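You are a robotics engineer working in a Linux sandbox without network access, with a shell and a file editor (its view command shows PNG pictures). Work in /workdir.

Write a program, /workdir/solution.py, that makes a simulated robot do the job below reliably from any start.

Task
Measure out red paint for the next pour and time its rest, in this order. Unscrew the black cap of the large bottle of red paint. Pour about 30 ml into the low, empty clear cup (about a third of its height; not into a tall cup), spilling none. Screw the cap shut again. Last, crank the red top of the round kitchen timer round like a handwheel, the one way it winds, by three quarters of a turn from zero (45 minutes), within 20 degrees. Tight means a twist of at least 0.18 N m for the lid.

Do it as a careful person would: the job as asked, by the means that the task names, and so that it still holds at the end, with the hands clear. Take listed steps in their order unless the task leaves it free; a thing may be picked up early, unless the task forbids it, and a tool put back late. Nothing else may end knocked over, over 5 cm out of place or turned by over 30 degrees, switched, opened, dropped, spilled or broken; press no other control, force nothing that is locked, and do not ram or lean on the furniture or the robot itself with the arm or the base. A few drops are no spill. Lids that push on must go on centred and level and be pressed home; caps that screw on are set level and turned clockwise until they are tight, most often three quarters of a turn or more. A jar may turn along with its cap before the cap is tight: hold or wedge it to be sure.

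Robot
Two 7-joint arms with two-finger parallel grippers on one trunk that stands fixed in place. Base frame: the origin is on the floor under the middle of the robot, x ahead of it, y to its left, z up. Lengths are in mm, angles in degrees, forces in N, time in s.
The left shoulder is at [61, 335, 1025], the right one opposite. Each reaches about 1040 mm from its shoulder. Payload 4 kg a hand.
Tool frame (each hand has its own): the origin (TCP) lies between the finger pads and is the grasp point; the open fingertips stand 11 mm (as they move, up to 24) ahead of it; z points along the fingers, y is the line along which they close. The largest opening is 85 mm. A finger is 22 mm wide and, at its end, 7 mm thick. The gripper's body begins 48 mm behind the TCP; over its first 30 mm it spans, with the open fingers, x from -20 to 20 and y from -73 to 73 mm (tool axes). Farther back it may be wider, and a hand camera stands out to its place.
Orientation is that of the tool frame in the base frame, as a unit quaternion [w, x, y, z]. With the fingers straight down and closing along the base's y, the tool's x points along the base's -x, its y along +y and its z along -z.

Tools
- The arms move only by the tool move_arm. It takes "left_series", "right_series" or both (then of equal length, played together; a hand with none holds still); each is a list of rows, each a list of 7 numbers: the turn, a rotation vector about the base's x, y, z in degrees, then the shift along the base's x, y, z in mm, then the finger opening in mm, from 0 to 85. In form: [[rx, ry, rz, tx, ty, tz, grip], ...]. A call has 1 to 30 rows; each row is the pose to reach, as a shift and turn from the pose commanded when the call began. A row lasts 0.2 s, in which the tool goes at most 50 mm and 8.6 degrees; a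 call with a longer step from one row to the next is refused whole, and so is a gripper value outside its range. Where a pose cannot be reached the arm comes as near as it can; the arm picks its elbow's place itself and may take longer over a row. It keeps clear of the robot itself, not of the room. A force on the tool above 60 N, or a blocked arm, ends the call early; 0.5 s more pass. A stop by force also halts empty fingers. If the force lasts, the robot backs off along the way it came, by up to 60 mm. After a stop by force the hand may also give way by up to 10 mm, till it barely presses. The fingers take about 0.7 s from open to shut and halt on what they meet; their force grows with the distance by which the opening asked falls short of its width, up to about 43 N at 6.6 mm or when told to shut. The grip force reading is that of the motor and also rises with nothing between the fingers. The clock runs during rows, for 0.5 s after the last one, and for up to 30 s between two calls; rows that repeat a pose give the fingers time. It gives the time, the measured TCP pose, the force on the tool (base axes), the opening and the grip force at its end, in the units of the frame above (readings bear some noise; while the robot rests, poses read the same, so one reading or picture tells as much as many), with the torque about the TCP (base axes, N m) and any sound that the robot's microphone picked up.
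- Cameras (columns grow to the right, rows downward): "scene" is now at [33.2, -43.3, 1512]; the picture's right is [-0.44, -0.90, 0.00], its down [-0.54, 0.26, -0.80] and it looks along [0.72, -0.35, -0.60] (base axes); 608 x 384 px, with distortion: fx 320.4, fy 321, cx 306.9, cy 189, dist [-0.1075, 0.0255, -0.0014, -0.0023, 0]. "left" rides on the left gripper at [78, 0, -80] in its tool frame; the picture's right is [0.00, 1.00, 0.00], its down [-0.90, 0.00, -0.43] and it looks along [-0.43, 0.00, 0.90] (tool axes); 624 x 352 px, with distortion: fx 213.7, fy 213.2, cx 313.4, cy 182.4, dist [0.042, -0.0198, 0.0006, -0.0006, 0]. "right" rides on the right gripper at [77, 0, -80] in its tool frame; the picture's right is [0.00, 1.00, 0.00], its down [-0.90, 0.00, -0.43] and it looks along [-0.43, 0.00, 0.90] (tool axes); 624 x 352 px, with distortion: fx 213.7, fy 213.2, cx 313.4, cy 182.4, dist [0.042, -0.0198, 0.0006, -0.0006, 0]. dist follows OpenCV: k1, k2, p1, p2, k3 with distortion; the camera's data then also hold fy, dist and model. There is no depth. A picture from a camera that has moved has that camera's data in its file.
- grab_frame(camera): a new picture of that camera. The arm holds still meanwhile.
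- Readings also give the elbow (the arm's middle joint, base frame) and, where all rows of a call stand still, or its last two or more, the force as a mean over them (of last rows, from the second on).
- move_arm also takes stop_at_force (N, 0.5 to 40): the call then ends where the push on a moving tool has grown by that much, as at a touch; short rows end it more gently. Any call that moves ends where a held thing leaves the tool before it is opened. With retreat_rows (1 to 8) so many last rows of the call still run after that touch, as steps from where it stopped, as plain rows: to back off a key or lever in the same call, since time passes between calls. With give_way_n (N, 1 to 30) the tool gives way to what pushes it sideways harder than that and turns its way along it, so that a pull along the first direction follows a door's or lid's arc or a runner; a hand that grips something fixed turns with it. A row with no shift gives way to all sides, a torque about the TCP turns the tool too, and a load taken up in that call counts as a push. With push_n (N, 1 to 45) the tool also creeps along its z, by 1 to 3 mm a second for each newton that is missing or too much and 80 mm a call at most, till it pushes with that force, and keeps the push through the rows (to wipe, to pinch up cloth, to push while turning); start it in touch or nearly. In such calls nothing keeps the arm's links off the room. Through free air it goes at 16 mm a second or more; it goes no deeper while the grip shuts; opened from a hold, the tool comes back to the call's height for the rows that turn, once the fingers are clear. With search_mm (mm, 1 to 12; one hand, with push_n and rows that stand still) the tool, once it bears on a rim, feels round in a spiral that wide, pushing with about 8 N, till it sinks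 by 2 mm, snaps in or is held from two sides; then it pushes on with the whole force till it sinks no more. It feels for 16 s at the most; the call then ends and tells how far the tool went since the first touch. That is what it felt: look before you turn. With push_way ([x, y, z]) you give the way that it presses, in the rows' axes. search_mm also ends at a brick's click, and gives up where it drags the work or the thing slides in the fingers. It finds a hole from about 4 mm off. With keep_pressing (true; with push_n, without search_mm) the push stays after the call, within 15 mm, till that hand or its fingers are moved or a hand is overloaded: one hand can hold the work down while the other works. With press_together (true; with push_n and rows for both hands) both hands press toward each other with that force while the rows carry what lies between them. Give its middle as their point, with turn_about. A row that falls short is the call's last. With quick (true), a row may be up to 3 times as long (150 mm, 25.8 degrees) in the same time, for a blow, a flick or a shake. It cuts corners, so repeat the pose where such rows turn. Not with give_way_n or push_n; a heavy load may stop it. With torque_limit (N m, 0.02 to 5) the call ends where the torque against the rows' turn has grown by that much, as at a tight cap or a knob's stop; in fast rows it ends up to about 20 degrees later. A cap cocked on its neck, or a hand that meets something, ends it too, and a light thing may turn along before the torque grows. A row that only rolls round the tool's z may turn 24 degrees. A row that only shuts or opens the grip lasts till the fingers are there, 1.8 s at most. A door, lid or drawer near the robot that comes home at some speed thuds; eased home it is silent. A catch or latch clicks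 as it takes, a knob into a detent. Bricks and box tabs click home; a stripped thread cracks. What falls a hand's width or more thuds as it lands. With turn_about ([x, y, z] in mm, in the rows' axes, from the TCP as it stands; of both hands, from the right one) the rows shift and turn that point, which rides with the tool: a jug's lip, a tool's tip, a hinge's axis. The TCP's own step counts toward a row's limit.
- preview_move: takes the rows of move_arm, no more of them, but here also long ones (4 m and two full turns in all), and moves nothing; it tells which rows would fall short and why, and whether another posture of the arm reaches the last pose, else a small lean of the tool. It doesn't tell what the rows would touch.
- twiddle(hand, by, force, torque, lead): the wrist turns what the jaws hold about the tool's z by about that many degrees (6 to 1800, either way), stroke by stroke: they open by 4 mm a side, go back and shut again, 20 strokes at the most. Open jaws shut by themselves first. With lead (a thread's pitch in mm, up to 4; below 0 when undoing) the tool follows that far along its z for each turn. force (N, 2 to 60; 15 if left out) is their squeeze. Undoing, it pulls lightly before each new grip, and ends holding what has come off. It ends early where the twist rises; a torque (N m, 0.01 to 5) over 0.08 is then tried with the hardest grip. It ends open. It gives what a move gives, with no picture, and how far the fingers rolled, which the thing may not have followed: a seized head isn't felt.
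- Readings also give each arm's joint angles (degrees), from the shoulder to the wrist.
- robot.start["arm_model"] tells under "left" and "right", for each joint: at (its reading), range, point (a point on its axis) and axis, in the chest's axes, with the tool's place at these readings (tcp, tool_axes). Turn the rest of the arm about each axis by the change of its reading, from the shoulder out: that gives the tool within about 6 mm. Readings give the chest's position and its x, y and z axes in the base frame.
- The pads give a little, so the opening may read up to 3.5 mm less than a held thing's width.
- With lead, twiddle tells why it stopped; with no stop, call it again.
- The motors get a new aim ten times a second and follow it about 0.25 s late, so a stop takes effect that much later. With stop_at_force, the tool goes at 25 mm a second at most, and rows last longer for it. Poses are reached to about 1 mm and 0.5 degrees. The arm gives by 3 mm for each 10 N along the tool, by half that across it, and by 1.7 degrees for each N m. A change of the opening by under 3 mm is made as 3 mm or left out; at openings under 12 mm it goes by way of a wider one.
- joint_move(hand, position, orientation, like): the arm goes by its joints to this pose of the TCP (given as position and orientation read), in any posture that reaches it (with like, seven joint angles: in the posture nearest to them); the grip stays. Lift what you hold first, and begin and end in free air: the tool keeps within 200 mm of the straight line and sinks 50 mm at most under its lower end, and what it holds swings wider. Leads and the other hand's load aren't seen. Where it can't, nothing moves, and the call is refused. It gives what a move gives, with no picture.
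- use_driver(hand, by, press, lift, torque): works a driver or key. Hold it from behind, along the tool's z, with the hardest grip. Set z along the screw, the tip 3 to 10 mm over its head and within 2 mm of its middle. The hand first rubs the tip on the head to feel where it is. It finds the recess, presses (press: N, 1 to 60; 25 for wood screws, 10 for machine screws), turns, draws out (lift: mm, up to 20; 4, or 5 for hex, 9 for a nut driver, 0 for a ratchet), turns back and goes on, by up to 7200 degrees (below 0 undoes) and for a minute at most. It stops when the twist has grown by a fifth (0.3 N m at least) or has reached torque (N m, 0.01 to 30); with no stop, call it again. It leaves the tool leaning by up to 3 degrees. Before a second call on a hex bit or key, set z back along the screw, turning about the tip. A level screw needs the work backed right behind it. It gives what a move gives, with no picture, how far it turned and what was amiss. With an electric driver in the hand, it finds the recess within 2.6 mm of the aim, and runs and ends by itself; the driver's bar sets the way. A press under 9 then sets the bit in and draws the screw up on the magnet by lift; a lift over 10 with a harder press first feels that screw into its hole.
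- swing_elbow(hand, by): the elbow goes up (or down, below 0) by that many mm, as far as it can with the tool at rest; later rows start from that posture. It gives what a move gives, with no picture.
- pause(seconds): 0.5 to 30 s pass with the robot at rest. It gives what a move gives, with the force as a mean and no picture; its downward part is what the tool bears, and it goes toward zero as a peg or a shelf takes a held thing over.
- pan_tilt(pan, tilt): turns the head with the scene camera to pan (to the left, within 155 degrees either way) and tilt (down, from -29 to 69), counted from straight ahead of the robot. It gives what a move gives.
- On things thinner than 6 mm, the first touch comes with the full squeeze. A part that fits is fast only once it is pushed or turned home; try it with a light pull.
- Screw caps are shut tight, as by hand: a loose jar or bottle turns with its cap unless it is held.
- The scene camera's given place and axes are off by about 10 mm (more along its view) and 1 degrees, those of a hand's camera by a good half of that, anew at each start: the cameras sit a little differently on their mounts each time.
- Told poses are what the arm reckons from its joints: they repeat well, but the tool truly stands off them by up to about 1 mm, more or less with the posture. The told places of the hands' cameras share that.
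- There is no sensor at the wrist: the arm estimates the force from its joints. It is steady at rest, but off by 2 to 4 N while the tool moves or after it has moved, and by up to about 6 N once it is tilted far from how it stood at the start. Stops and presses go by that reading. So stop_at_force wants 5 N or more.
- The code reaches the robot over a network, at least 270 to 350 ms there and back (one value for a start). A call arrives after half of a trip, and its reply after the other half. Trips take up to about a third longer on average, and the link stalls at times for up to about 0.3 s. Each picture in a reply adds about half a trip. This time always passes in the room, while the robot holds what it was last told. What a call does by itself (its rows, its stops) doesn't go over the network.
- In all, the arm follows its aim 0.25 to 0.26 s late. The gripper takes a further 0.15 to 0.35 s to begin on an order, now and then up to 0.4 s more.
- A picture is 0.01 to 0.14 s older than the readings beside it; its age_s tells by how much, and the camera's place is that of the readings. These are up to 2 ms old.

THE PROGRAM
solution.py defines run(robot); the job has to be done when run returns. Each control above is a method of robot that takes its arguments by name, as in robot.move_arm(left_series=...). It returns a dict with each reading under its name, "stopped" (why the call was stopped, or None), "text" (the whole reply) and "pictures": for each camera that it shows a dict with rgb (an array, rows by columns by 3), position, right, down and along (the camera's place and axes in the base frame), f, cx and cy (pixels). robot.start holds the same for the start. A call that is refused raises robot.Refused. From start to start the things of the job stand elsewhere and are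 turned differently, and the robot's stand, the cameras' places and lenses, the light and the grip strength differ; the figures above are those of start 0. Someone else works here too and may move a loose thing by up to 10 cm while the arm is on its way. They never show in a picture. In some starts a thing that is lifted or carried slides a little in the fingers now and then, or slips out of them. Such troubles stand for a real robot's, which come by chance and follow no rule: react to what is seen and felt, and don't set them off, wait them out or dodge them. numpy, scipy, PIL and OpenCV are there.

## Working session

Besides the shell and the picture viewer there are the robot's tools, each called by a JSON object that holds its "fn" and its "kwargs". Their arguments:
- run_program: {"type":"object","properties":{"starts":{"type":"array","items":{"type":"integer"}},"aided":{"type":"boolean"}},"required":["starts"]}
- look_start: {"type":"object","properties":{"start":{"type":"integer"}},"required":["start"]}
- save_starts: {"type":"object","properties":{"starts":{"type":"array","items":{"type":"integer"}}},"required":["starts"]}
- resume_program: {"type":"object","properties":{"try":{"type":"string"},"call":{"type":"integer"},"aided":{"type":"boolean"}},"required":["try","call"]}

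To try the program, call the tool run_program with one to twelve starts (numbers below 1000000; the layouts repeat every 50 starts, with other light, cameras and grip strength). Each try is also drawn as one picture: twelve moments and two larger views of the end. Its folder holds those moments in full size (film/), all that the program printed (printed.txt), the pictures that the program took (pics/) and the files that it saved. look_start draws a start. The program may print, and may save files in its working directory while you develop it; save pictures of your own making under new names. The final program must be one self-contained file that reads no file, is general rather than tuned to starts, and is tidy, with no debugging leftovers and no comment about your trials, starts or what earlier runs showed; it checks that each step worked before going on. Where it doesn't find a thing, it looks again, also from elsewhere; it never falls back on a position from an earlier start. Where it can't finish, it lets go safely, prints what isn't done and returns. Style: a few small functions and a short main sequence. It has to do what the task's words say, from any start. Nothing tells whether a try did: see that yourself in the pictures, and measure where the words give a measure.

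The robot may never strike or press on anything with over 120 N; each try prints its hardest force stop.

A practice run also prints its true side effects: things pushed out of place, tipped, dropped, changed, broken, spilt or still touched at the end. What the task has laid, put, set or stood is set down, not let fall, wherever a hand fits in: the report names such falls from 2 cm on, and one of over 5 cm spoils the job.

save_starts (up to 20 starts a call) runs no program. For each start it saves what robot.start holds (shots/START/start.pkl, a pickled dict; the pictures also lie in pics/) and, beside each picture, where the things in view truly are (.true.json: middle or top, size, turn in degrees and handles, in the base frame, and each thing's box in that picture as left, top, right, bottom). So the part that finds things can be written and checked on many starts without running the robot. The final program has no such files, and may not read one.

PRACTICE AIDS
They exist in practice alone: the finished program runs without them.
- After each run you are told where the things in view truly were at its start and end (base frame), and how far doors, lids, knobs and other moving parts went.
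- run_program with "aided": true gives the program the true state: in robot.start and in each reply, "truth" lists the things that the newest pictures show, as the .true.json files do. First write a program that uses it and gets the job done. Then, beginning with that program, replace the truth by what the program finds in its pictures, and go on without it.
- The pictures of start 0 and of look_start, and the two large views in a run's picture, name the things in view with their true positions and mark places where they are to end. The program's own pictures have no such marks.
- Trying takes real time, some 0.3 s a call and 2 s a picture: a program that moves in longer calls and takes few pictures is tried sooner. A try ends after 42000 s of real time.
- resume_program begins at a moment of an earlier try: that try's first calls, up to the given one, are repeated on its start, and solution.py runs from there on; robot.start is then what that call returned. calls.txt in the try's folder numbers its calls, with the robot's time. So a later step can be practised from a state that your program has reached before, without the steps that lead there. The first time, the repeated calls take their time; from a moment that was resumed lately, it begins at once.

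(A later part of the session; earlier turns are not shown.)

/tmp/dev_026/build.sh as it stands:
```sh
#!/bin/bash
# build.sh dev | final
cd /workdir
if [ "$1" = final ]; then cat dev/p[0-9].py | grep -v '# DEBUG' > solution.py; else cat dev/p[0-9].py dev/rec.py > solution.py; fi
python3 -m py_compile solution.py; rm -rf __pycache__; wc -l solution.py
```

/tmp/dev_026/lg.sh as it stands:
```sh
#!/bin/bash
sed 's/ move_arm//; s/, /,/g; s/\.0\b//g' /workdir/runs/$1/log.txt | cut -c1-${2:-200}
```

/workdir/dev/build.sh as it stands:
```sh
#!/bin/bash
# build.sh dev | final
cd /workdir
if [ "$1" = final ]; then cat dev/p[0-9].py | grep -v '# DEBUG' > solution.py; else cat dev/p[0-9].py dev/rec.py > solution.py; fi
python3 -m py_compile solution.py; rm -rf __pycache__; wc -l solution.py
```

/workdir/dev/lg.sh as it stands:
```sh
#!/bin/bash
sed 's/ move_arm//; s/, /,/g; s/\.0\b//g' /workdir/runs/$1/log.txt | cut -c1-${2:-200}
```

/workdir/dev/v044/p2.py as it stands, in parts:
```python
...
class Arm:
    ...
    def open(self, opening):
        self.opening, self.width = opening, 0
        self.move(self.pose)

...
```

{"fn": "run_program", "kwargs": {"starts": [30,31,32,33,34,35,36,37,38,39]}}

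```text
start 30: the program ran to its end; ended at 501 s after 223 calls; force stops 0; side effects: none; picture: runs/045_start30/film.png
truly, at the start (base frame, mm): large paint bottle middle [730.0, 195.0, 854.0], turned -172.0 degrees; clean paint cup middle [805.0, -162.0, 802.0], turned 130.0 degrees; dial middle [702.0, -89.0, 828.0], turned to 0.0 degrees (shut 0.0, open 355.0); kitchen timer middle [702.0, -89.0, 797.0], turned -46.0 degrees
truly, at the end (base frame, mm): large paint bottle middle [730.0, 195.0, 854.0], turned -168.0 degrees; clean paint cup middle [803.0, -163.0, 802.0], turned 129.0 degrees; dial middle [705.0, -90.0, 828.0], turned to 266.7 degrees (shut 0.0, open 355.0); lid middle [730.0, 195.0, 921.0], turned -123.0 degrees; kitchen timer middle [705.0, -90.0, 797.0], turned -47.0 degrees
truly, parts that move: dial turns from 0 (shut) to 355 (open) degrees: 0 at the start, 0 to 269.1 on the way, 266.7 at the end
The cup holds about 32 ml.

start 31: the program ran to its end; ended at 507 s after 236 calls; force stops 0; side effects: none; picture: runs/045_start31/film.png
truly, at the start (base frame, mm): large paint bottle middle [713.0, 29.0, 854.0], turned -160.0 degrees; clean paint cup middle [630.0, 188.0, 802.0], turned 66.0 degrees; dial middle [776.0, -121.0, 828.0], turned to 0.0 degrees (shut 0.0, open 355.0); lid middle [713.0, 29.0, 921.0], turned -160.0 degrees
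truly, at the end (base frame, mm): large paint bottle middle [715.0, 29.0, 854.0], turned -150.0 degrees; clean paint cup middle [630.0, 188.0, 802.0], turned 66.0 degrees; dial middle [776.0, -122.0, 828.0], turned to 265.2 degrees (shut 0.0, open 355.0); lid middle [899.0, 485.0, 850.0], turned -69.0 degrees; lid middle [900.0, 550.0, 850.0], turned -109.0 degrees; small paint bottle middle [899.0, 485.0, 820.0], turned -69.0 degrees; lid middle [715.0, 29.0, 921.0], turned -103.0 degrees
truly, parts that move: dial turns from 0 (shut) to 355 (open) degrees: 0 at the start, 0 to 267.2 on the way, 265.2 at the end; kitchen scale tare button slides from 0 (shut) to 2 (open) mm: -0 at the start, -0 to -0 on the way, -0 at the end
The cup holds about 27 ml.
Trying to put the bottle back: the bottle has slid in the fingers.

start 32: the program ran to its end; ended at 470 s after 216 calls; force stops 0; side effects: none; picture: runs/045_start32/film.png
truly, at the start (base frame, mm): large paint bottle middle [727.0, 404.0, 854.0], turned -179.0 degrees; clean paint cup middle [863.0, 2.0, 802.0], turned -29.0 degrees; dial middle [904.0, -328.0, 828.0], turned to 0.0 degrees (shut 0.0, open 355.0)
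truly, at the end (base frame, mm): large paint bottle middle [727.0, 404.0, 854.0], turned -179.0 degrees; clean paint cup middle [863.0, 2.0, 802.0], turned -29.0 degrees; dial middle [906.0, -329.0, 828.0], turned to 265.3 degrees (shut 0.0, open 355.0); lid middle [727.0, 404.0, 921.0], turned -139.0 degrees
truly, parts that move: dial turns from 0 (shut) to 355 (open) degrees: 0 at the start, 0 to 267.1 on the way, 265.3 at the end; kitchen scale tare button slides from 0 (shut) to 2 (open) mm: -0 at the start, -0 to -0 on the way, -0 at the end
The cup holds about 29 ml.

start 33: the program ran to its end; ended at 423 s after 230 calls; force stops 0; side effects: none; picture: runs/045_start33/film.png
truly, at the start (base frame, mm): large paint bottle middle [830.0, 286.0, 854.0], turned 40.0 degrees; clean paint cup middle [836.0, -125.0, 802.0], turned 153.0 degrees; dial middle [632.0, -212.0, 828.0], turned to 0.0 degrees (shut 0.0, open 355.0); kitchen timer middle [632.0, -212.0, 797.0], turned -175.0 degrees; lid middle [830.0, 286.0, 921.0], turned 40.0 degrees
truly, at the end (base frame, mm): large paint bottle middle [830.0, 285.0, 854.0], turned 41.0 degrees; clean paint cup middle [836.0, -125.0, 802.0], turned 153.0 degrees; dial middle [631.0, -212.0, 828.0], turned to 1.0 degrees (shut 0.0, open 355.0); kitchen timer middle [631.0, -212.0, 797.0], turned -175.0 degrees
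truly, parts that move: dial turns from 0 (shut) to 355 (open) degrees: 0 at the start, 0 to 2.1 on the way, 1 at the end
The cup holds about 28 ml.
Trying to wind the timer: the left arm stopped: it fell short.
Trying to wind the timer: the left arm stopped: it fell short.
Trying to wind the timer: the left arm stopped: it fell short.
Trying to wind the timer: the left arm stopped: it fell short.
Trying to wind the timer: the left arm stopped: it fell short.
Trying to wind the timer: the left arm stopped: it fell short.
Trying to wind the timer: the left arm stopped: it fell short.
Trying to wind the timer: the left arm stopped: it fell short.
Trying to wind the timer: the left arm stopped: it fell short.
Trying to wind the timer: the left arm stopped: it fell short.
Trying to wind the timer: the left arm stopped: it fell short.
Trying to wind the timer: the left arm stopped: it fell short.
Trying to wind the timer: the left arm stopped: it fell short.
Trying to wind the timer: the left arm stopped: it fell short.
Trying to wind the timer: the left arm stopped: it fell short.
Trying to wind the timer: the left arm stopped: it fell short.
Not done: wind the timer

start 34: the program ran to its end; ended at 519 s after 240 calls; force stops 0; side effects: none; picture: runs/045_start34/film.png
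truly, at the start (base frame, mm): large paint bottle middle [718.0, 47.0, 854.0], turned 154.0 degrees; clean paint cup middle [673.0, -333.0, 802.0], turned 58.0 degrees; dial middle [878.0, -128.0, 828.0], turned to 0.0 degrees (shut 0.0, open 355.0); lid middle [718.0, 47.0, 921.0], turned 154.0 degrees
truly, at the end (base frame, mm): large paint bottle middle [718.0, 47.0, 854.0], turned 131.0 degrees; clean paint cup middle [673.0, -333.0, 802.0], turned 58.0 degrees; dial middle [879.0, -129.0, 828.0], turned to 266.8 degrees (shut 0.0, open 355.0); lid middle [718.0, 47.0, 921.0], turned -176.0 degrees
truly, parts that move: dial turns from 0 (shut) to 355 (open) degrees: 0 at the start, 0 to 268.6 on the way, 266.8 at the end
The cup holds about 30 ml.
Trying to put the bottle back: the bottle has slid in the fingers.

start 35: the program ran to its end; ended at 586 s after 275 calls; force stops 0; side effects: none; picture: runs/045_start35/film.png
truly, at the start (base frame, mm): large paint bottle middle [823.0, 337.0, 854.0], turned -35.0 degrees; clean paint cup middle [890.0, 157.0, 802.0], turned -173.0 degrees; dial middle [920.0, -208.0, 828.0], turned to 0.0 degrees (shut 0.0, open 355.0); lid middle [823.0, 337.0, 921.0], turned -35.0 degrees
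truly, at the end (base frame, mm): large paint bottle middle [826.0, 337.0, 854.0], turned -44.0 degrees; clean paint cup middle [890.0, 157.0, 802.0], turned -173.0 degrees; dial middle [920.0, -211.0, 828.0], turned to 271.3 degrees (shut 0.0, open 355.0); lid middle [826.0, 337.0, 921.0], turned 18.0 degrees
truly, parts that move: dial turns from 0 (shut) to 355 (open) degrees: 0 at the start, 0 to 273.1 on the way, 271.3 at the end; kitchen scale tare button slides from 0 (shut) to 2 (open) mm: -0 at the start, -0 to -0 on the way, -0 at the end
Trying to pour the paint: the bottle has slid in the fingers.
Trying to pour the paint: the bottle has slid in the fingers.
The cup holds about 27 ml.

start 36: the program ran to its end; ended at 440 s after 202 calls; force stops 0; side effects: none; picture: runs/045_start36/film.png
truly, at the start (base frame, mm): large paint bottle middle [689.0, 182.0, 854.0], turned -120.0 degrees; clean paint cup middle [761.0, -24.0, 802.0], turned -121.0 degrees; dial middle [718.0, -176.0, 828.0], turned to 0.0 degrees (shut 0.0, open 355.0); lid middle [689.0, 182.0, 921.0], turned -120.0 degrees
truly, at the end (base frame, mm): large paint bottle middle [688.0, 184.0, 854.0], turned -125.0 degrees; clean paint cup middle [761.0, -24.0, 802.0], turned -121.0 degrees; dial middle [719.0, -176.0, 828.0], turned to 271.6 degrees (shut 0.0, open 355.0); lid middle [688.0, 184.0, 921.0], turned -76.0 degrees; kitchen timer middle [719.0, -176.0, 797.0], turned 5.0 degrees; lid middle [923.0, 387.0, 850.0], turned -72.0 degrees; lid middle [927.0, 452.0, 850.0], turned -112.0 degrees
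truly, parts that move: dial turns from 0 (shut) to 355 (open) degrees: 0 at the start, 0 to 273.6 on the way, 271.6 at the end
The cup holds about 26 ml.

start 37: the program ran to its end; ended at 774 s after 394 calls; force stops 0; side effects: none; picture: runs/045_start37/film.png
truly, at the start (base frame, mm): large paint bottle middle [749.0, 248.0, 854.0], turned 117.0 degrees; clean paint cup middle [928.0, -208.0, 802.0], turned 40.0 degrees; dial middle [746.0, -191.0, 828.0], turned to 0.0 degrees (shut 0.0, open 355.0)
truly, at the end (base frame, mm): large paint bottle middle [751.0, 248.0, 854.0], turned 174.0 degrees; clean paint cup middle [928.0, -208.0, 802.0], turned 40.0 degrees; dial middle [746.0, -194.0, 828.0], turned to 272.9 degrees (shut 0.0, open 355.0); lid middle [751.0, 248.0, 921.0], turned -155.0 degrees; kitchen timer middle [746.0, -194.0, 797.0], turned -2.0 degrees
truly, parts that move: dial turns from 0 (shut) to 355 (open) degrees: 0 at the start, 0 to 275.4 on the way, 272.9 at the end; kitchen scale tare button slides from 0 (shut) to 2 (open) mm: -0 at the start, -0 to -0 on the way, -0 at the end
Trying to pour the paint: the left arm stopped: stopped in row 1 (left hand): the arm was blocked; the commanded pose is now the measured one.
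Trying to pour the paint: the left arm stopped: stopped in row 1 (left hand): the arm was blocked; the commanded pose is now the measured one.
Trying to pour the paint: the left arm stopped: stopped in row 9 (left hand): the arm was blocked; the commanded pose is now the measured one.
The cup holds about 32 ml.

start 38: the program ran to its end; ended at 536 s after 232 calls; force stops 0; side effects: none; picture: runs/045_start38/film.png
truly, at the start (base frame, mm): large paint bottle middle [764.0, -52.0, 854.0], turned 122.0 degrees; clean paint cup middle [613.0, -158.0, 802.0], turned 14.0 degrees; dial middle [623.0, -345.0, 828.0], turned to 0.0 degrees (shut 0.0, open 355.0); kitchen timer middle [623.0, -345.0, 797.0], turned 162.0 degrees; lid middle [764.0, -52.0, 921.0], turned 122.0 degrees
truly, at the end (base frame, mm): large paint bottle middle [760.0, -51.0, 854.0], turned 115.0 degrees; clean paint cup middle [613.0, -158.0, 802.0], turned 14.0 degrees; dial middle [621.0, -345.0, 828.0], turned to 275.1 degrees (shut 0.0, open 355.0); kitchen timer middle [621.0, -345.0, 797.0], turned 161.0 degrees
truly, parts that move: dial turns from 0 (shut) to 355 (open) degrees: 0 at the start, 0 to 277.8 on the way, 275.1 at the end
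The cup holds about 30 ml.

start 39: the program ran to its end; ended at 476 s after 215 calls; force stops 0; side effects: none; picture: runs/045_start39/film.png
truly, at the start (base frame, mm): large paint bottle middle [669.0, -57.0, 854.0], turned 88.0 degrees; clean paint cup middle [811.0, -36.0, 802.0], turned -113.0 degrees; dial middle [734.0, -419.0, 828.0], turned to 0.0 degrees (shut 0.0, open 355.0); lid middle [669.0, -57.0, 921.0], turned 88.0 degrees
truly, at the end (base frame, mm): large paint bottle middle [669.0, -56.0, 854.0], turned 79.0 degrees; clean paint cup middle [811.0, -36.0, 802.0], turned -113.0 degrees; dial middle [734.0, -419.0, 828.0], turned to 270.6 degrees (shut 0.0, open 355.0); kitchen timer middle [734.0, -419.0, 797.0], turned -92.0 degrees; lid middle [669.0, -56.0, 921.0], turned 129.0 degrees
truly, parts that move: dial turns from 0 (shut) to 355 (open) degrees: 0 at the start, 0 to 272.5 on the way, 270.6 at the end
The cup holds about 32 ml.
```

View /workdir/runs/045_start33/film.png

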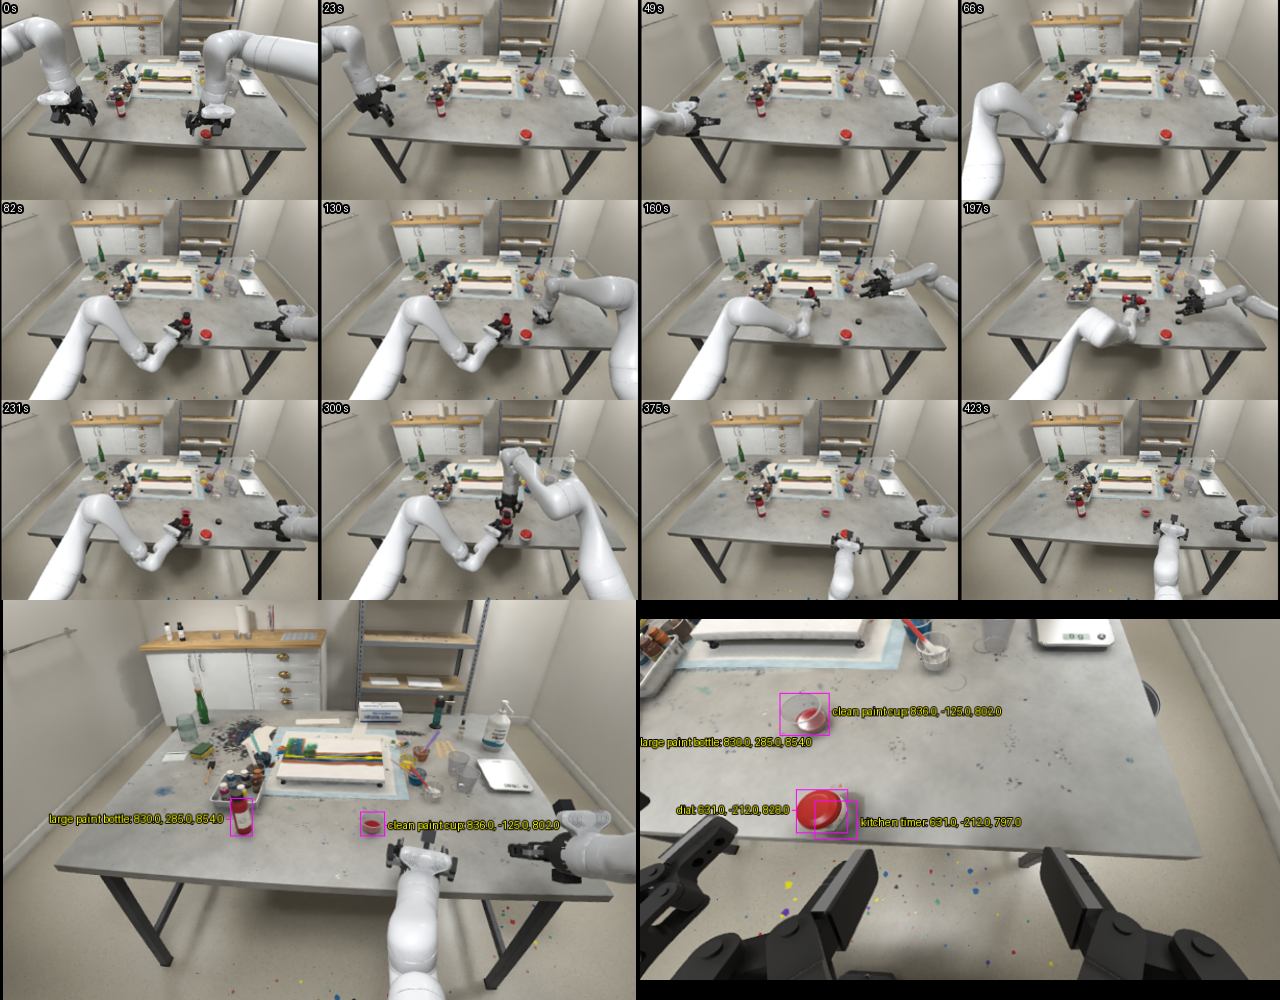

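View /workdir/runs/045_start37/film.png

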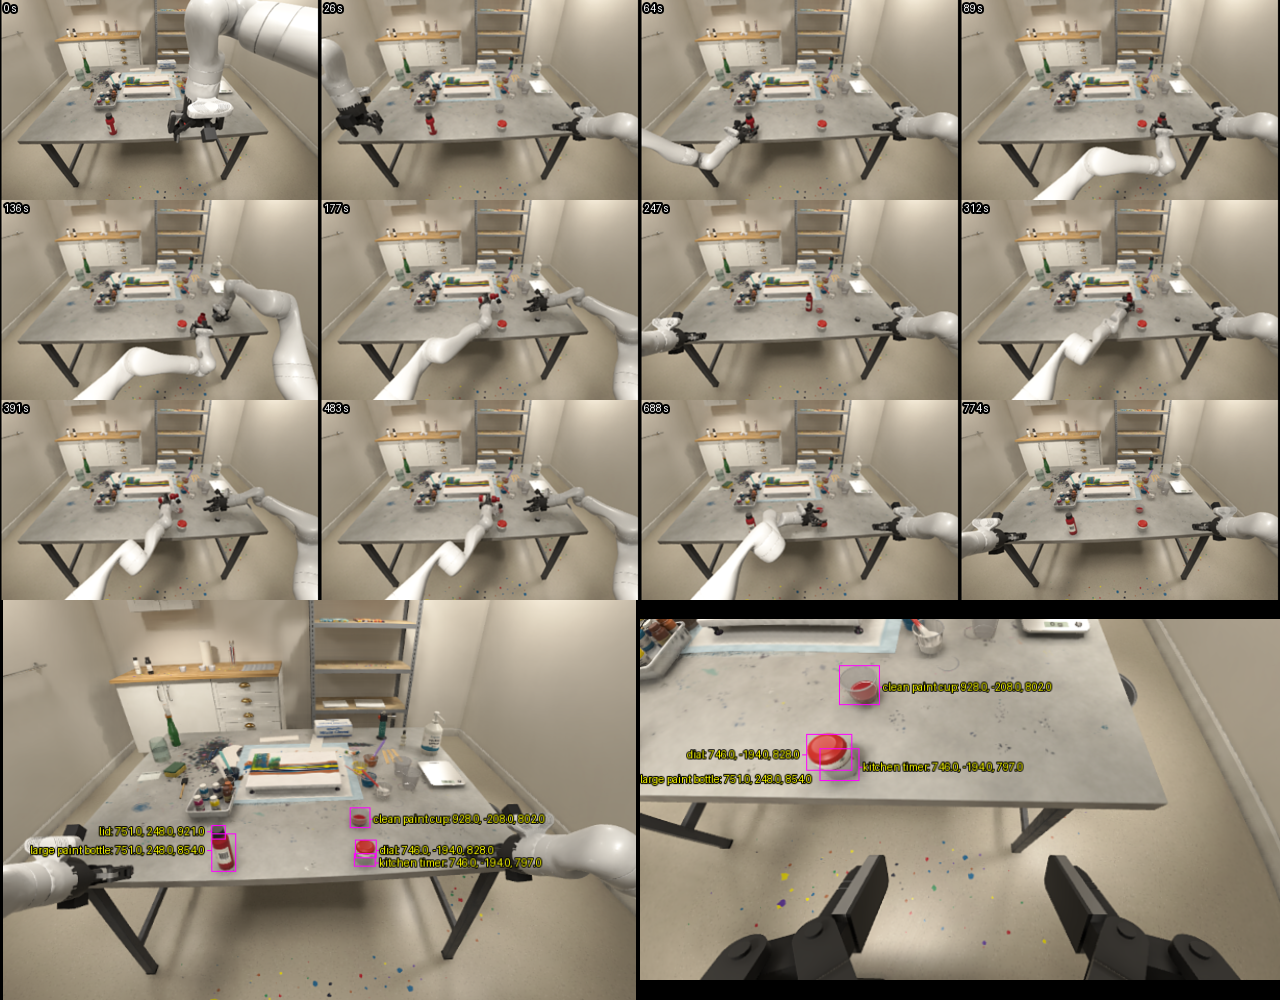

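```bash
cd /workdir; ls runs/045_start33; cut -c1-220 runs/045_start33/calls.txt | sed -n '160,200p'
```

```text
calls.txt
film
film.png
pics
printed.txt
solution.py
160 321.5 s grab_frame
161 325.1 s move_arm
162 326.6 s move_arm
163 326.9 s grab_frame
164 328.6 s move_arm
165 330.9 s move_arm
166 332.6 s move_arm
167 336.6 s joint_move
168 337.7 s move_arm
169 338.9 s move_arm
170 345.3 s joint_move
171 346.5 s move_arm
172 346.8 s grab_frame
173 350.3 s move_arm
174 350.7 s grab_frame
175 355.1 s move_arm
176 355.4 s grab_frame
177 357.8 s move_arm
178 361.4 s move_arm
179 363.2 s move_arm
180 364.5 s move_arm
181 366.2 s move_arm
182 370.7 s move_arm
183 371.1 s grab_frame
184 375.0 s move_arm
185 376.0 s move_arm
186 377.1 s move_arm
187 378.5 s move_arm
188 379.9 s move_arm
189 380.9 s move_arm
190 381.9 s move_arm
191 383.0 s move_arm
192 384.0 s move_arm
193 385.0 s move_arm
194 386.1 s move_arm
195 387.1 s move_arm
196 388.1 s move_arm
197 389.2 s move_arm
198 390.2 s move_arm
199 391.2 s move_arm
200 392.2 s move_arm
```

```bash
cd /workdir && dev/build.sh dev
```

```text
1110 solution.py
```

{"fn": "run_program", "kwargs": {"starts": [33,37], "aided": true}}

```text
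start 33: the program ran to its end; ended at 424 s after 219 calls; force stops 0; side effects: none; picture: runs/046_start33/film.png
truly, at the start (base frame, mm): large paint bottle middle [830.0, 286.0, 854.0], turned 40.0 degrees; clean paint cup middle [836.0, -125.0, 802.0], turned 153.0 degrees; dial middle [632.0, -212.0, 828.0], turned to 0.0 degrees (shut 0.0, open 355.0); kitchen timer middle [632.0, -212.0, 797.0], turned -175.0 degrees; lid middle [830.0, 286.0, 921.0], turned 40.0 degrees
truly, at the end (base frame, mm): large paint bottle middle [831.0, 288.0, 854.0], turned 54.0 degrees; clean paint cup middle [836.0, -125.0, 802.0], turned 153.0 degrees; dial middle [633.0, -198.0, 828.0], turned to 3.5 degrees (shut 0.0, open 355.0); kitchen timer middle [633.0, -198.0, 797.0], turned 176.0 degrees
truly, parts that move: dial turns from 0 (shut) to 355 (open) degrees: 0 at the start, 0 to 9.6 on the way, 3.5 at the end
The cup holds about 32 ml.
Trying to wind the timer: the left arm stopped: it fell short.
Trying to wind the timer: the left arm stopped: it fell short.
Trying to wind the timer: the left arm stopped: it fell short.
Trying to wind the timer: the left arm stopped: it fell short.
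Trying to wind the timer: the left arm stopped: it fell short.
Trying to wind the timer: the left arm stopped: it fell short.
Trying to wind the timer: the left arm stopped: it fell short.
Trying to wind the timer: the left arm stopped: it fell short.
Trying to wind the timer: the left arm stopped: it fell short.
Trying to wind the timer: the left arm stopped: it fell short.
Trying to wind the timer: the left arm stopped: it fell short.
Trying to wind the timer: the left arm stopped: it fell short.
Trying to wind the timer: the left arm stopped: it fell short.
Trying to wind the timer: the left arm stopped: it fell short.
Trying to wind the timer: the left arm stopped: it fell short.
Trying to wind the timer: the left arm stopped: it fell short.
Not done: wind the timer

start 37: the program ran to its end; ended at 508 s after 225 calls; force stops 0; side effects: none; picture: runs/046_start37/film.png
truly, at the start (base frame, mm): large paint bottle middle [749.0, 248.0, 854.0], turned 117.0 degrees; clean paint cup middle [928.0, -208.0, 802.0], turned 40.0 degrees; dial middle [746.0, -191.0, 828.0], turned to 0.0 degrees (shut 0.0, open 355.0)
truly, at the end (base frame, mm): large paint bottle middle [750.0, 248.0, 854.0], turned 78.0 degrees; clean paint cup middle [928.0, -208.0, 802.0], turned 40.0 degrees; dial middle [745.0, -192.0, 828.0], turned to 268.8 degrees (shut 0.0, open 355.0); lid middle [750.0, 248.0, 921.0], turned 127.0 degrees; kitchen timer middle [745.0, -192.0, 797.0], turned -4.0 degrees
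truly, parts that move: dial turns from 0 (shut) to 355 (open) degrees: 0 at the start, 0 to 271.2 on the way, 268.8 at the end; kitchen scale tare button slides from 0 (shut) to 2 (open) mm: -0 at the start, -0 to -0 on the way, -0 at the end
The cup holds about 29 ml.
```

```bash
cd /workdir && dev/lg.sh 046_start33 330 | grep -vE "truth" | sed -n '/^strokes/,$p' | head -40; echo; dev/lg.sh 046_start37 260 | grep -E " pour" | grep left | head -24
```

```text
strokes left -8.765811472247506 70
#158 t=339.8 wind_timer>travel left p=[536,425.4,1020.9] F=[-0.1,0,1.1] T=[-0.17,0.07,0.04] gap=85.2 J=[-80,14,-68,127,-19,2,38] 
#159 t=347.2 wind_timer>travel joint_move left p=[615.1,-133.9,1020.2] F=[2.4,-0.3,-0.1] T=[0.02,0.06,-0.38] gap=85.2 J=[37,48,31,89,68,-76,-52] 
#160 t=348.2 wind_timer>travel left p=[614.6,-134.3,1006.3] F=[0.3,0.4,0.9] T=[0.04,0.03,-0.07] gap=85.2 J=[36,50,30,90,67,-76,-51] 
locate timer [ 627.5 -207.5] 1 [ 631.6 -210.3] 0.99
#162 t=352.7 wind_timer>check_timer left p=[616.8,-134,874.6] F=[-0.9,-1.4,1.1] T=[0.1,-0.13,0.2] gap=85.2 J=[36,64,29,89,58,-81,-39] 
locate timer [ 632.5 -212.5] 1 [ 631.  -210.4] 0.99
#164 t=357.5 wind_timer>check_timer left p=[555,-198.3,875.1] F=[0.3,-1,0.5] T=[0.06,0.04,0.12] gap=85.2 J=[100,77,61,91,-103,-15,24] 
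locate timer [ 630. -215.] 1 [ 631.4 -212.1] 0.99
scale -27.3 1627 94.5 74.4
wound 1.9
#166 t=360.3 wind_timer>crank left p=[615.1,-209.3,859.3] F=[-0.4,1.4,5] T=[0.03,0.27,0.05] gap=32.4 J=[90,77,56,82,-105,-15,32] 
#167 t=364.8 wind_timer>crank left p=[615.7,-191.3,858.5] F=[-1.2,-2.3,3.9] T=[0.07,-0.04,0.2] gap=31.6 J=[93,118,109,99,-150,42,33] stops so far: 1 / stopped in row 19 (left hand): the arm was blocked (hand on something outside); the commanded pose is now the measured one
#168 t=366.6 wind_timer>crank left p=[617.9,-192.8,866] F=[-1,-0.4,-0.3] T=[0.04,-0.14,0.04] gap=31.6 J=[93,116,110,99,-150,43,33] stops so far: 1
#169 t=367.6 wind_timer>crank left p=[618.5,-193.1,871.2] F=[1,0.1,-0.2] T=[-0.07,-0.05,-0.25] gap=31.6 J=[92,116,110,99,-149,43,33] stops so far: 1
#170 t=369.4 wind_timer>crank left p=[618.5,-193.3,905.9] F=[0.1,-1.1,0.7] T=[0.03,-0.05,0.03] gap=85.2 J=[92,112,111,100,-146,46,34] stops so far: 1
#171 t=372.1 wind_timer>check_timer left p=[616.3,-136.3,876] F=[-0.9,-1.9,0.9] T=[0.1,-0.12,0.2] gap=85.2 J=[57,98,90,90,-172,111,96] stops so far: 1
locate timer [ 627.5 -195. ] 1 [ 632.1 -197.7] 0.99
#173 t=375.7 wind_timer>check_timer left p=[571,-186.8,881.2] F=[1.6,-1.6,0.9] T=[0.03,0.13,0.15] gap=85.2 J=[102,86,76,100,-172,15,87] stops so far: 1
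#174 t=376.7 wind_timer>check_timer left p=[571.4,-186.9,881.4] F=[1.5,-1.6,0.8] T=[0.03,0.11,0.15] gap=85.2 J=[102,86,76,100,-172,15,87] stops so far: 1
TROUBLE wind the timer the left arm stopped: it fell short
#175 t=377.7 let_go>withdraw>open left p=[571.4,-186.9,881.3] F=[1.6,-1.5,0.9] T=[0.01,0.11,0.13] gap=85.2 J=[102,86,76,100,-172,15,87] stops so far: 1
#176 t=379.2 let_go>withdraw left p=[571.5,-186.4,910] F=[0.6,-0.8,0.4] T=[0.07,0.15,-0.03] gap=85.2 J=[102,81,76,101,-173,14,93] stops so far: 1
#177 t=380.7 let_go>withdraw>park>travel left p=[571.4,-186.3,977] F=[1.1,1.3,-0.4] T=[-0.11,-0.01,-0.33] gap=85.2 J=[101,70,75,101,-172,11,103] stops so far: 1
TROUBLE wind the timer the left arm stopped: it fell short
#178 t=381.7 let_go>withdraw>open left p=[571.3,-186.2,976.9] F=[1.2,1.1,-0.4] T=[-0.12,0.02,-0.28] gap=85.2 J=[102,70,75,101,-172,11,103] stops so far: 1
#179 t=382.7 let_go>withdraw left p=[571.3,-186.2,976.9] F=[1.2,1.2,-0.4] T=[-0.11,0.02,-0.3] gap=85.2 J=[102,70,75,101,-172,11,103] stops so far: 1
#180 t=383.8 let_go>withdraw>park>travel left p=[571.3,-186.3,976.9] F=[1.2,1.2,-0.4] T=[-0.09,-0.01,-0.31] gap=85.2 J=[102,70,75,101,-172,11,103] stops so far: 1
TROUBLE wind the timer the left arm stopped: it fell short
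#181 t=384.8 let_go>withdraw>open left p=[571.3,-186.2,976.9] F=[1.2,1.2,-0.5] T=[-0.1,0,-0.31] gap=85.2 J=[102,70,75,101,-172,11,103] stops so far: 1
#182 t=385.8 let_go>withdraw left p=[571.3,-186.2,976.9] F=[1.2,1,-0.4] T=[-0.1,0.02,-0.27] gap=85.2 J=[102,70,75,101,-172,11,103] stops so far: 1
#183 t=386.9 let_go>withdraw>park>travel left p=[571.3,-186.2,976.9] F=[1.2,1.1,-0.4] T=[-0.1,0.02,-0.3] gap=85.2 J=[102,70,75,101,-172,11,103] stops so far: 1
TROUBLE wind the timer the left arm stopped: it fell short
#184 t=387.9 let_go>withdraw>open left p=[571.3,-186.2,976.9] F=[1.3,1.2,-0.4] T=[-0.1,-0.01,-0.31] gap=85.2 J=[102,70,75,101,-172,11,103] stops so far: 1
#185 t=388.9 let_go>withdraw left p=[571.3,-186.2,977] F=[1.2,1,-0.5] T=[-0.12,0,-0.26] gap=85.2 J=[102,70,75,101,-172,11,103] stops so far: 1
#186 t=390 let_go>withdraw>park>travel left p=[571.3,-186.2,977] F=[1.3,1.1,-0.4] T=[-0.08,0.03,-0.3] gap=85.2 J=[102,70,75,101,-172,11,103] stops so far: 1
TROUBLE wind the timer the left arm stopped: it fell short
#187 t=391 let_go>withdraw>open left p=[571.3,-186.2,977] F=[1.3,1.1,-0.5] T=[-0.11,0,-0.3] gap=85.2 J=[102,70,75,101,-172,11,103] stops so far: 1
#188 t=392 let_go>withdraw left p=[571.3,-186.2,977] F=[1.2,1.2,-0.4] T=[-0.09,0.03,-0.32] gap=85.2 J=[102,70,75,101,-172,11,103] stops so far: 1
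#189 t=393 let_go>withdraw>park>travel left p=[571.3,-186.2,977] F=[1.2,1.1,-0.4] T=[-0.09,0,-0.3] gap=85.2 J=[102,70,75,101,-172,11,103] stops so far: 1

#53 t=157 pour>carry left p=[717.2,-299,900.6] F=[-1.9,-1.3,-3.8] T=[0.14,-0.73,0.06] gap=48.8 J=[69,79,34,52,-89,-33,41] 
#55 t=161.6 pour>carry left p=[919.9,-99.9,900.4] F=[-3.6,-1.1,-4.8] T=[-0.02,-0.81,0.2] gap=48.8 J=[46,81,39,49,-49,-21,4] 
#57 t=163.8 pour>carry left p=[959.4,-111.1,899.9] F=[-5.9,-3.1,-1.6] T=[0.29,-0.36,0.66] gap=48.8 J=[41,87,42,30,-80,-14,33] 
#63 t=178.2 pour left p=[954.9,-126.6,884.8] F=[-3.7,-1.1,-3.8] T=[-0.06,-0.65,0.07] gap=48.8 J=[41,89,41,25,-90,-16,107] 
#66 t=180.5 pour left p=[955.5,-127,884.2] F=[-4.4,-2.7,-3.6] T=[-0.01,-0.73,0.32] gap=48.8 J=[40,90,40,25,-90,-16,109] 
#69 t=183.6 pour>dose left p=[955.2,-128.2,885] F=[-4.4,-1.8,-3.4] T=[0.21,-0.69,0.4] gap=48.8 J=[40,90,39,24,-92,-16,114] 
#71 t=185.5 pour>dose left p=[955.1,-128.9,885.2] F=[-5,-1.6,-3.3] T=[0.18,-0.62,0.4] gap=48.8 J=[40,90,40,24,-91,-16,114] 
#73 t=188 pour>dose left p=[954.9,-129.2,883.1] F=[-3.2,-0.8,-3.8] T=[-0.03,-0.69,0.11] gap=48.8 J=[40,90,39,23,-92,-17,117] 
#75 t=190.4 pour>dose left p=[954.3,-130.2,881.5] F=[-4.4,-3.2,-2.1] T=[0.17,-0.45,0.62] gap=48.8 J=[40,90,39,24,-91,-16,118] 
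#77 t=192.1 pour>dose left p=[954.8,-130.2,880.1] F=[-5.1,0,-2.1] T=[0.15,-0.51,0.21] gap=48.8 J=[40,90,38,23,-92,-17,122] 
#79 t=193.9 pour>dose left p=[954.3,-131.3,880] F=[-3.2,-2.1,-5.4] T=[0.08,-0.88,0.27] gap=48.8 J=[40,90,38,23,-92,-17,125] 
#81 t=195.6 pour>dose left p=[954,-133,878.2] F=[-3.1,-0.8,-3.3] T=[0.16,-0.58,0.07] gap=48.8 J=[40,91,38,22,-92,-17,127] 
#83 t=197.2 pour>dose left p=[954.5,-132,878.3] F=[-5.1,-1.2,-2.2] T=[0.14,-0.5,0.22] gap=48.8 J=[40,91,37,22,-92,-18,130] 
#85 t=199.7 pour>dose left p=[954.1,-132,877.8] F=[-2.7,-1.4,-2.2] T=[0.02,-0.33,0.19] gap=48.8 J=[40,90,38,23,-91,-17,129] 
#87 t=202.2 pour>dose left p=[954.1,-131.3,876.8] F=[-4.4,-1.5,-3.6] T=[0.06,-0.75,0.22] gap=48.8 J=[40,91,38,22,-91,-17,129] 
#89 t=204.6 pour>dose left p=[953.2,-131.8,875] F=[-2.5,-0.6,-3.4] T=[0.03,-0.57,0.17] gap=48.8 J=[40,91,38,23,-91,-17,131] 
#94 t=208.7 pour>dose left p=[953.5,-132.4,879.8] F=[-4.3,0.2,-4.7] T=[0.07,-0.79,0.05] gap=48.8 J=[40,90,37,23,-91,-17,132] 
#97 t=210.8 pour>dose left p=[953.8,-132.1,878.9] F=[-2.5,-1.4,-2.1] T=[0.14,-0.46,0.18] gap=48.8 J=[40,91,38,22,-91,-18,132] 
#101 t=213.6 pour>dose left p=[953.7,-131.8,877.7] F=[-5.4,-1.4,-2.4] T=[0.16,-0.55,0.33] gap=48.8 J=[40,91,37,22,-91,-18,134] 
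#106 t=217.8 pour>dose left p=[953.7,-132,878.5] F=[-4.1,-2.5,-2.6] T=[0.02,-0.58,0.43] gap=48.8 J=[40,90,37,22,-92,-18,134] 
#109 t=220 pour>dose left p=[953.9,-132,878.6] F=[-2.7,0.1,-4.3] T=[-0.12,-0.85,0.08] gap=48.8 J=[40,90,38,23,-90,-17,133] 
#113 t=222.9 pour>dose left p=[954,-131.8,878.5] F=[-2.6,-1,-3.8] T=[-0.07,-0.78,0.17] gap=48.8 J=[40,90,37,23,-91,-17,134] 
#118 t=226.6 pour>dose left p=[954.3,-130.7,880.9] F=[-4.4,-1.3,-3.3] T=[0.1,-0.69,0.22] gap=48.8 J=[40,90,37,23,-91,-17,123] 
#121 t=235 pour left p=[958.5,-112.8,901.1] F=[-4.2,-0.9,-3.9] T=[0.08,-0.76,0.09] gap=48.8 J=[42,87,45,30,-85,-14,35] 
```

```bash
cd /workdir && python3 - <<'E'
import pickle,numpy as np
s=pickle.load(open('shots/0/start.pkl','rb'))
m=s['arm_model']
for k in ('left','right'):
    print(k)
    for a,b in m[k].items():
        if isinstance(b,list) and isinstance(b[0],dict):
            for j in b: print('  ',j)
        else: print(' ',a,b)
E
ls dev; sed -n '55,100p' runs/045_start37/calls.txt | tr '\n' ';'
```

```text
left
  at [6.43, 17.47, -28.32, 79.76, 8.23, 84.8, 145.63]
  range [[-175.0, 175.0], [-126.0, 126.0], [-175.0, 175.0], [2.0, 145.0], [-175.0, 175.0], [-117.0, 117.0], [-175.0, 175.0]]
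  point [[60.0, 330.0, -128.4], [60.6, 335.3, 0.0], [124.1, 334.6, 200.7], [183.4, 322.3, 402.3], [351.2, 199.8, 384.3], [438.2, 140.1, 374.7], [438.1, 139.9, 207.3]]
  axis [[0.0, 0.0, -1.0], [0.112, 0.9937, 0.0], [0.2984, -0.0336, 0.9539], [0.5482, 0.8241, -0.1424], [0.8219, -0.5624, -0.0905], [0.5647, 0.8253, 0.0001], [0.0002, -0.0001, -1.0]]
  slides [False, False, False, False, False, False, False]
  tcp [438.1, 139.9, 65.2]
  tool_axes [[-1.0, 0.0001, -0.0002], [0.0001, 1.0, -0.0001], [0.0002, -0.0001, -1.0]]
right
  at [-46.78, 20.5, -88.02, 80.74, 20.67, 97.94, 141.88]
  range [[-175.0, 175.0], [-126.0, 126.0], [-175.0, 175.0], [2.0, 145.0], [-175.0, 175.0], [-117.0, 117.0], [-175.0, 175.0]]
  point [[60.0, -330.0, -128.4], [56.1, -333.7, 0.0], [101.9, -391.7, 197.1], [148.4, -440.9, 396.4], [306.9, -309.0, 427.5], [389.3, -244.2, 442.2], [389.3, -243.9, 274.7]]
  axis [[0.0, 0.0, 1.0], [0.7288, 0.6847, 0.0], [-0.2398, 0.2552, -0.9367], [-0.6159, 0.7059, 0.3499], [-0.7793, -0.6111, -0.1387], [-0.6171, 0.7869, 0.0003], [-0.0003, -0.0006, 1.0]]
  slides [False, False, False, False, False, False, False]
  tcp [389.3, -243.8, 132.7]
  tool_axes [[-1.0, 0.0003, -0.0003], [0.0003, 1.0, 0.0006], [0.0003, 0.0006, -1.0]]
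base.py
build.sh
capsum.sh
drib.py
e1.py
e2.py
e3.py
e4.py
e5.py
e6.py
ed.py
fing.pkl
fing0.py
fing1.py
fitprof.py
lay.pkl
lay.py
lg.sh
lib.py
mc.py
mont.py
off.py
old_p4.txt
p0.py
p1.py
p2.py
p3.py
p4.py
p5.py
rec.py
scales.pkl
scales.py
sum.py
tcup.py
thand.py
theld.py
thollow.py
tmargin.py
tplan.py
tplan2.py
tsearch.py
tside.py
tsum.py
v0.py
v018
v040
v044
x1.py
x2.py
x3.py
x4.py
x5.py
xb.sh
55 159.2 s move_arm;56 159.5 s grab_frame;57 162.2 s move_arm;58 162.5 s grab_frame;59 163.8 s move_arm;60 168.8 s joint_move;61 170.5 s move_arm;62 170.9 s grab_frame;63 177.4 s move_arm;64 177.8 s grab_frame;65 178.5 s grab_frame;66 179.8 s move_arm;67 180.2 s grab_frame;68 180.8 s grab_frame;69 182.2 s move_arm;70 182.6 s grab_frame;71 184.8 s move_arm;72 185.2 s grab_frame;73 186.5 s move_arm;74 186.9 s grab_frame;75 188.2 s move_arm;76 188.5 s grab_frame;77 190.5 s move_arm;78 190.9 s grab_frame;79 192.9 s move_arm;80 193.3 s grab_frame;81 194.6 s move_arm;82 195.0 s grab_frame;83 196.3 s move_arm;84 196.6 s grab_frame;85 197.9 s move_arm;86 198.2 s grab_frame;87 199.8 s move_arm;88 200.9 s move_arm;89 201.2 s grab_frame;90 202.6 s move_arm;91 204.2 s move_arm;92 205.2 s move_arm;93 207.1 s move_arm;94 208.6 s move_arm;95 213.5 s joint_move;96 214.6 s move_arm;97 219.7 s move_arm;98 221.2 s move_arm;99 224.1 s move_arm;100 226.5 s move_arm;
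```

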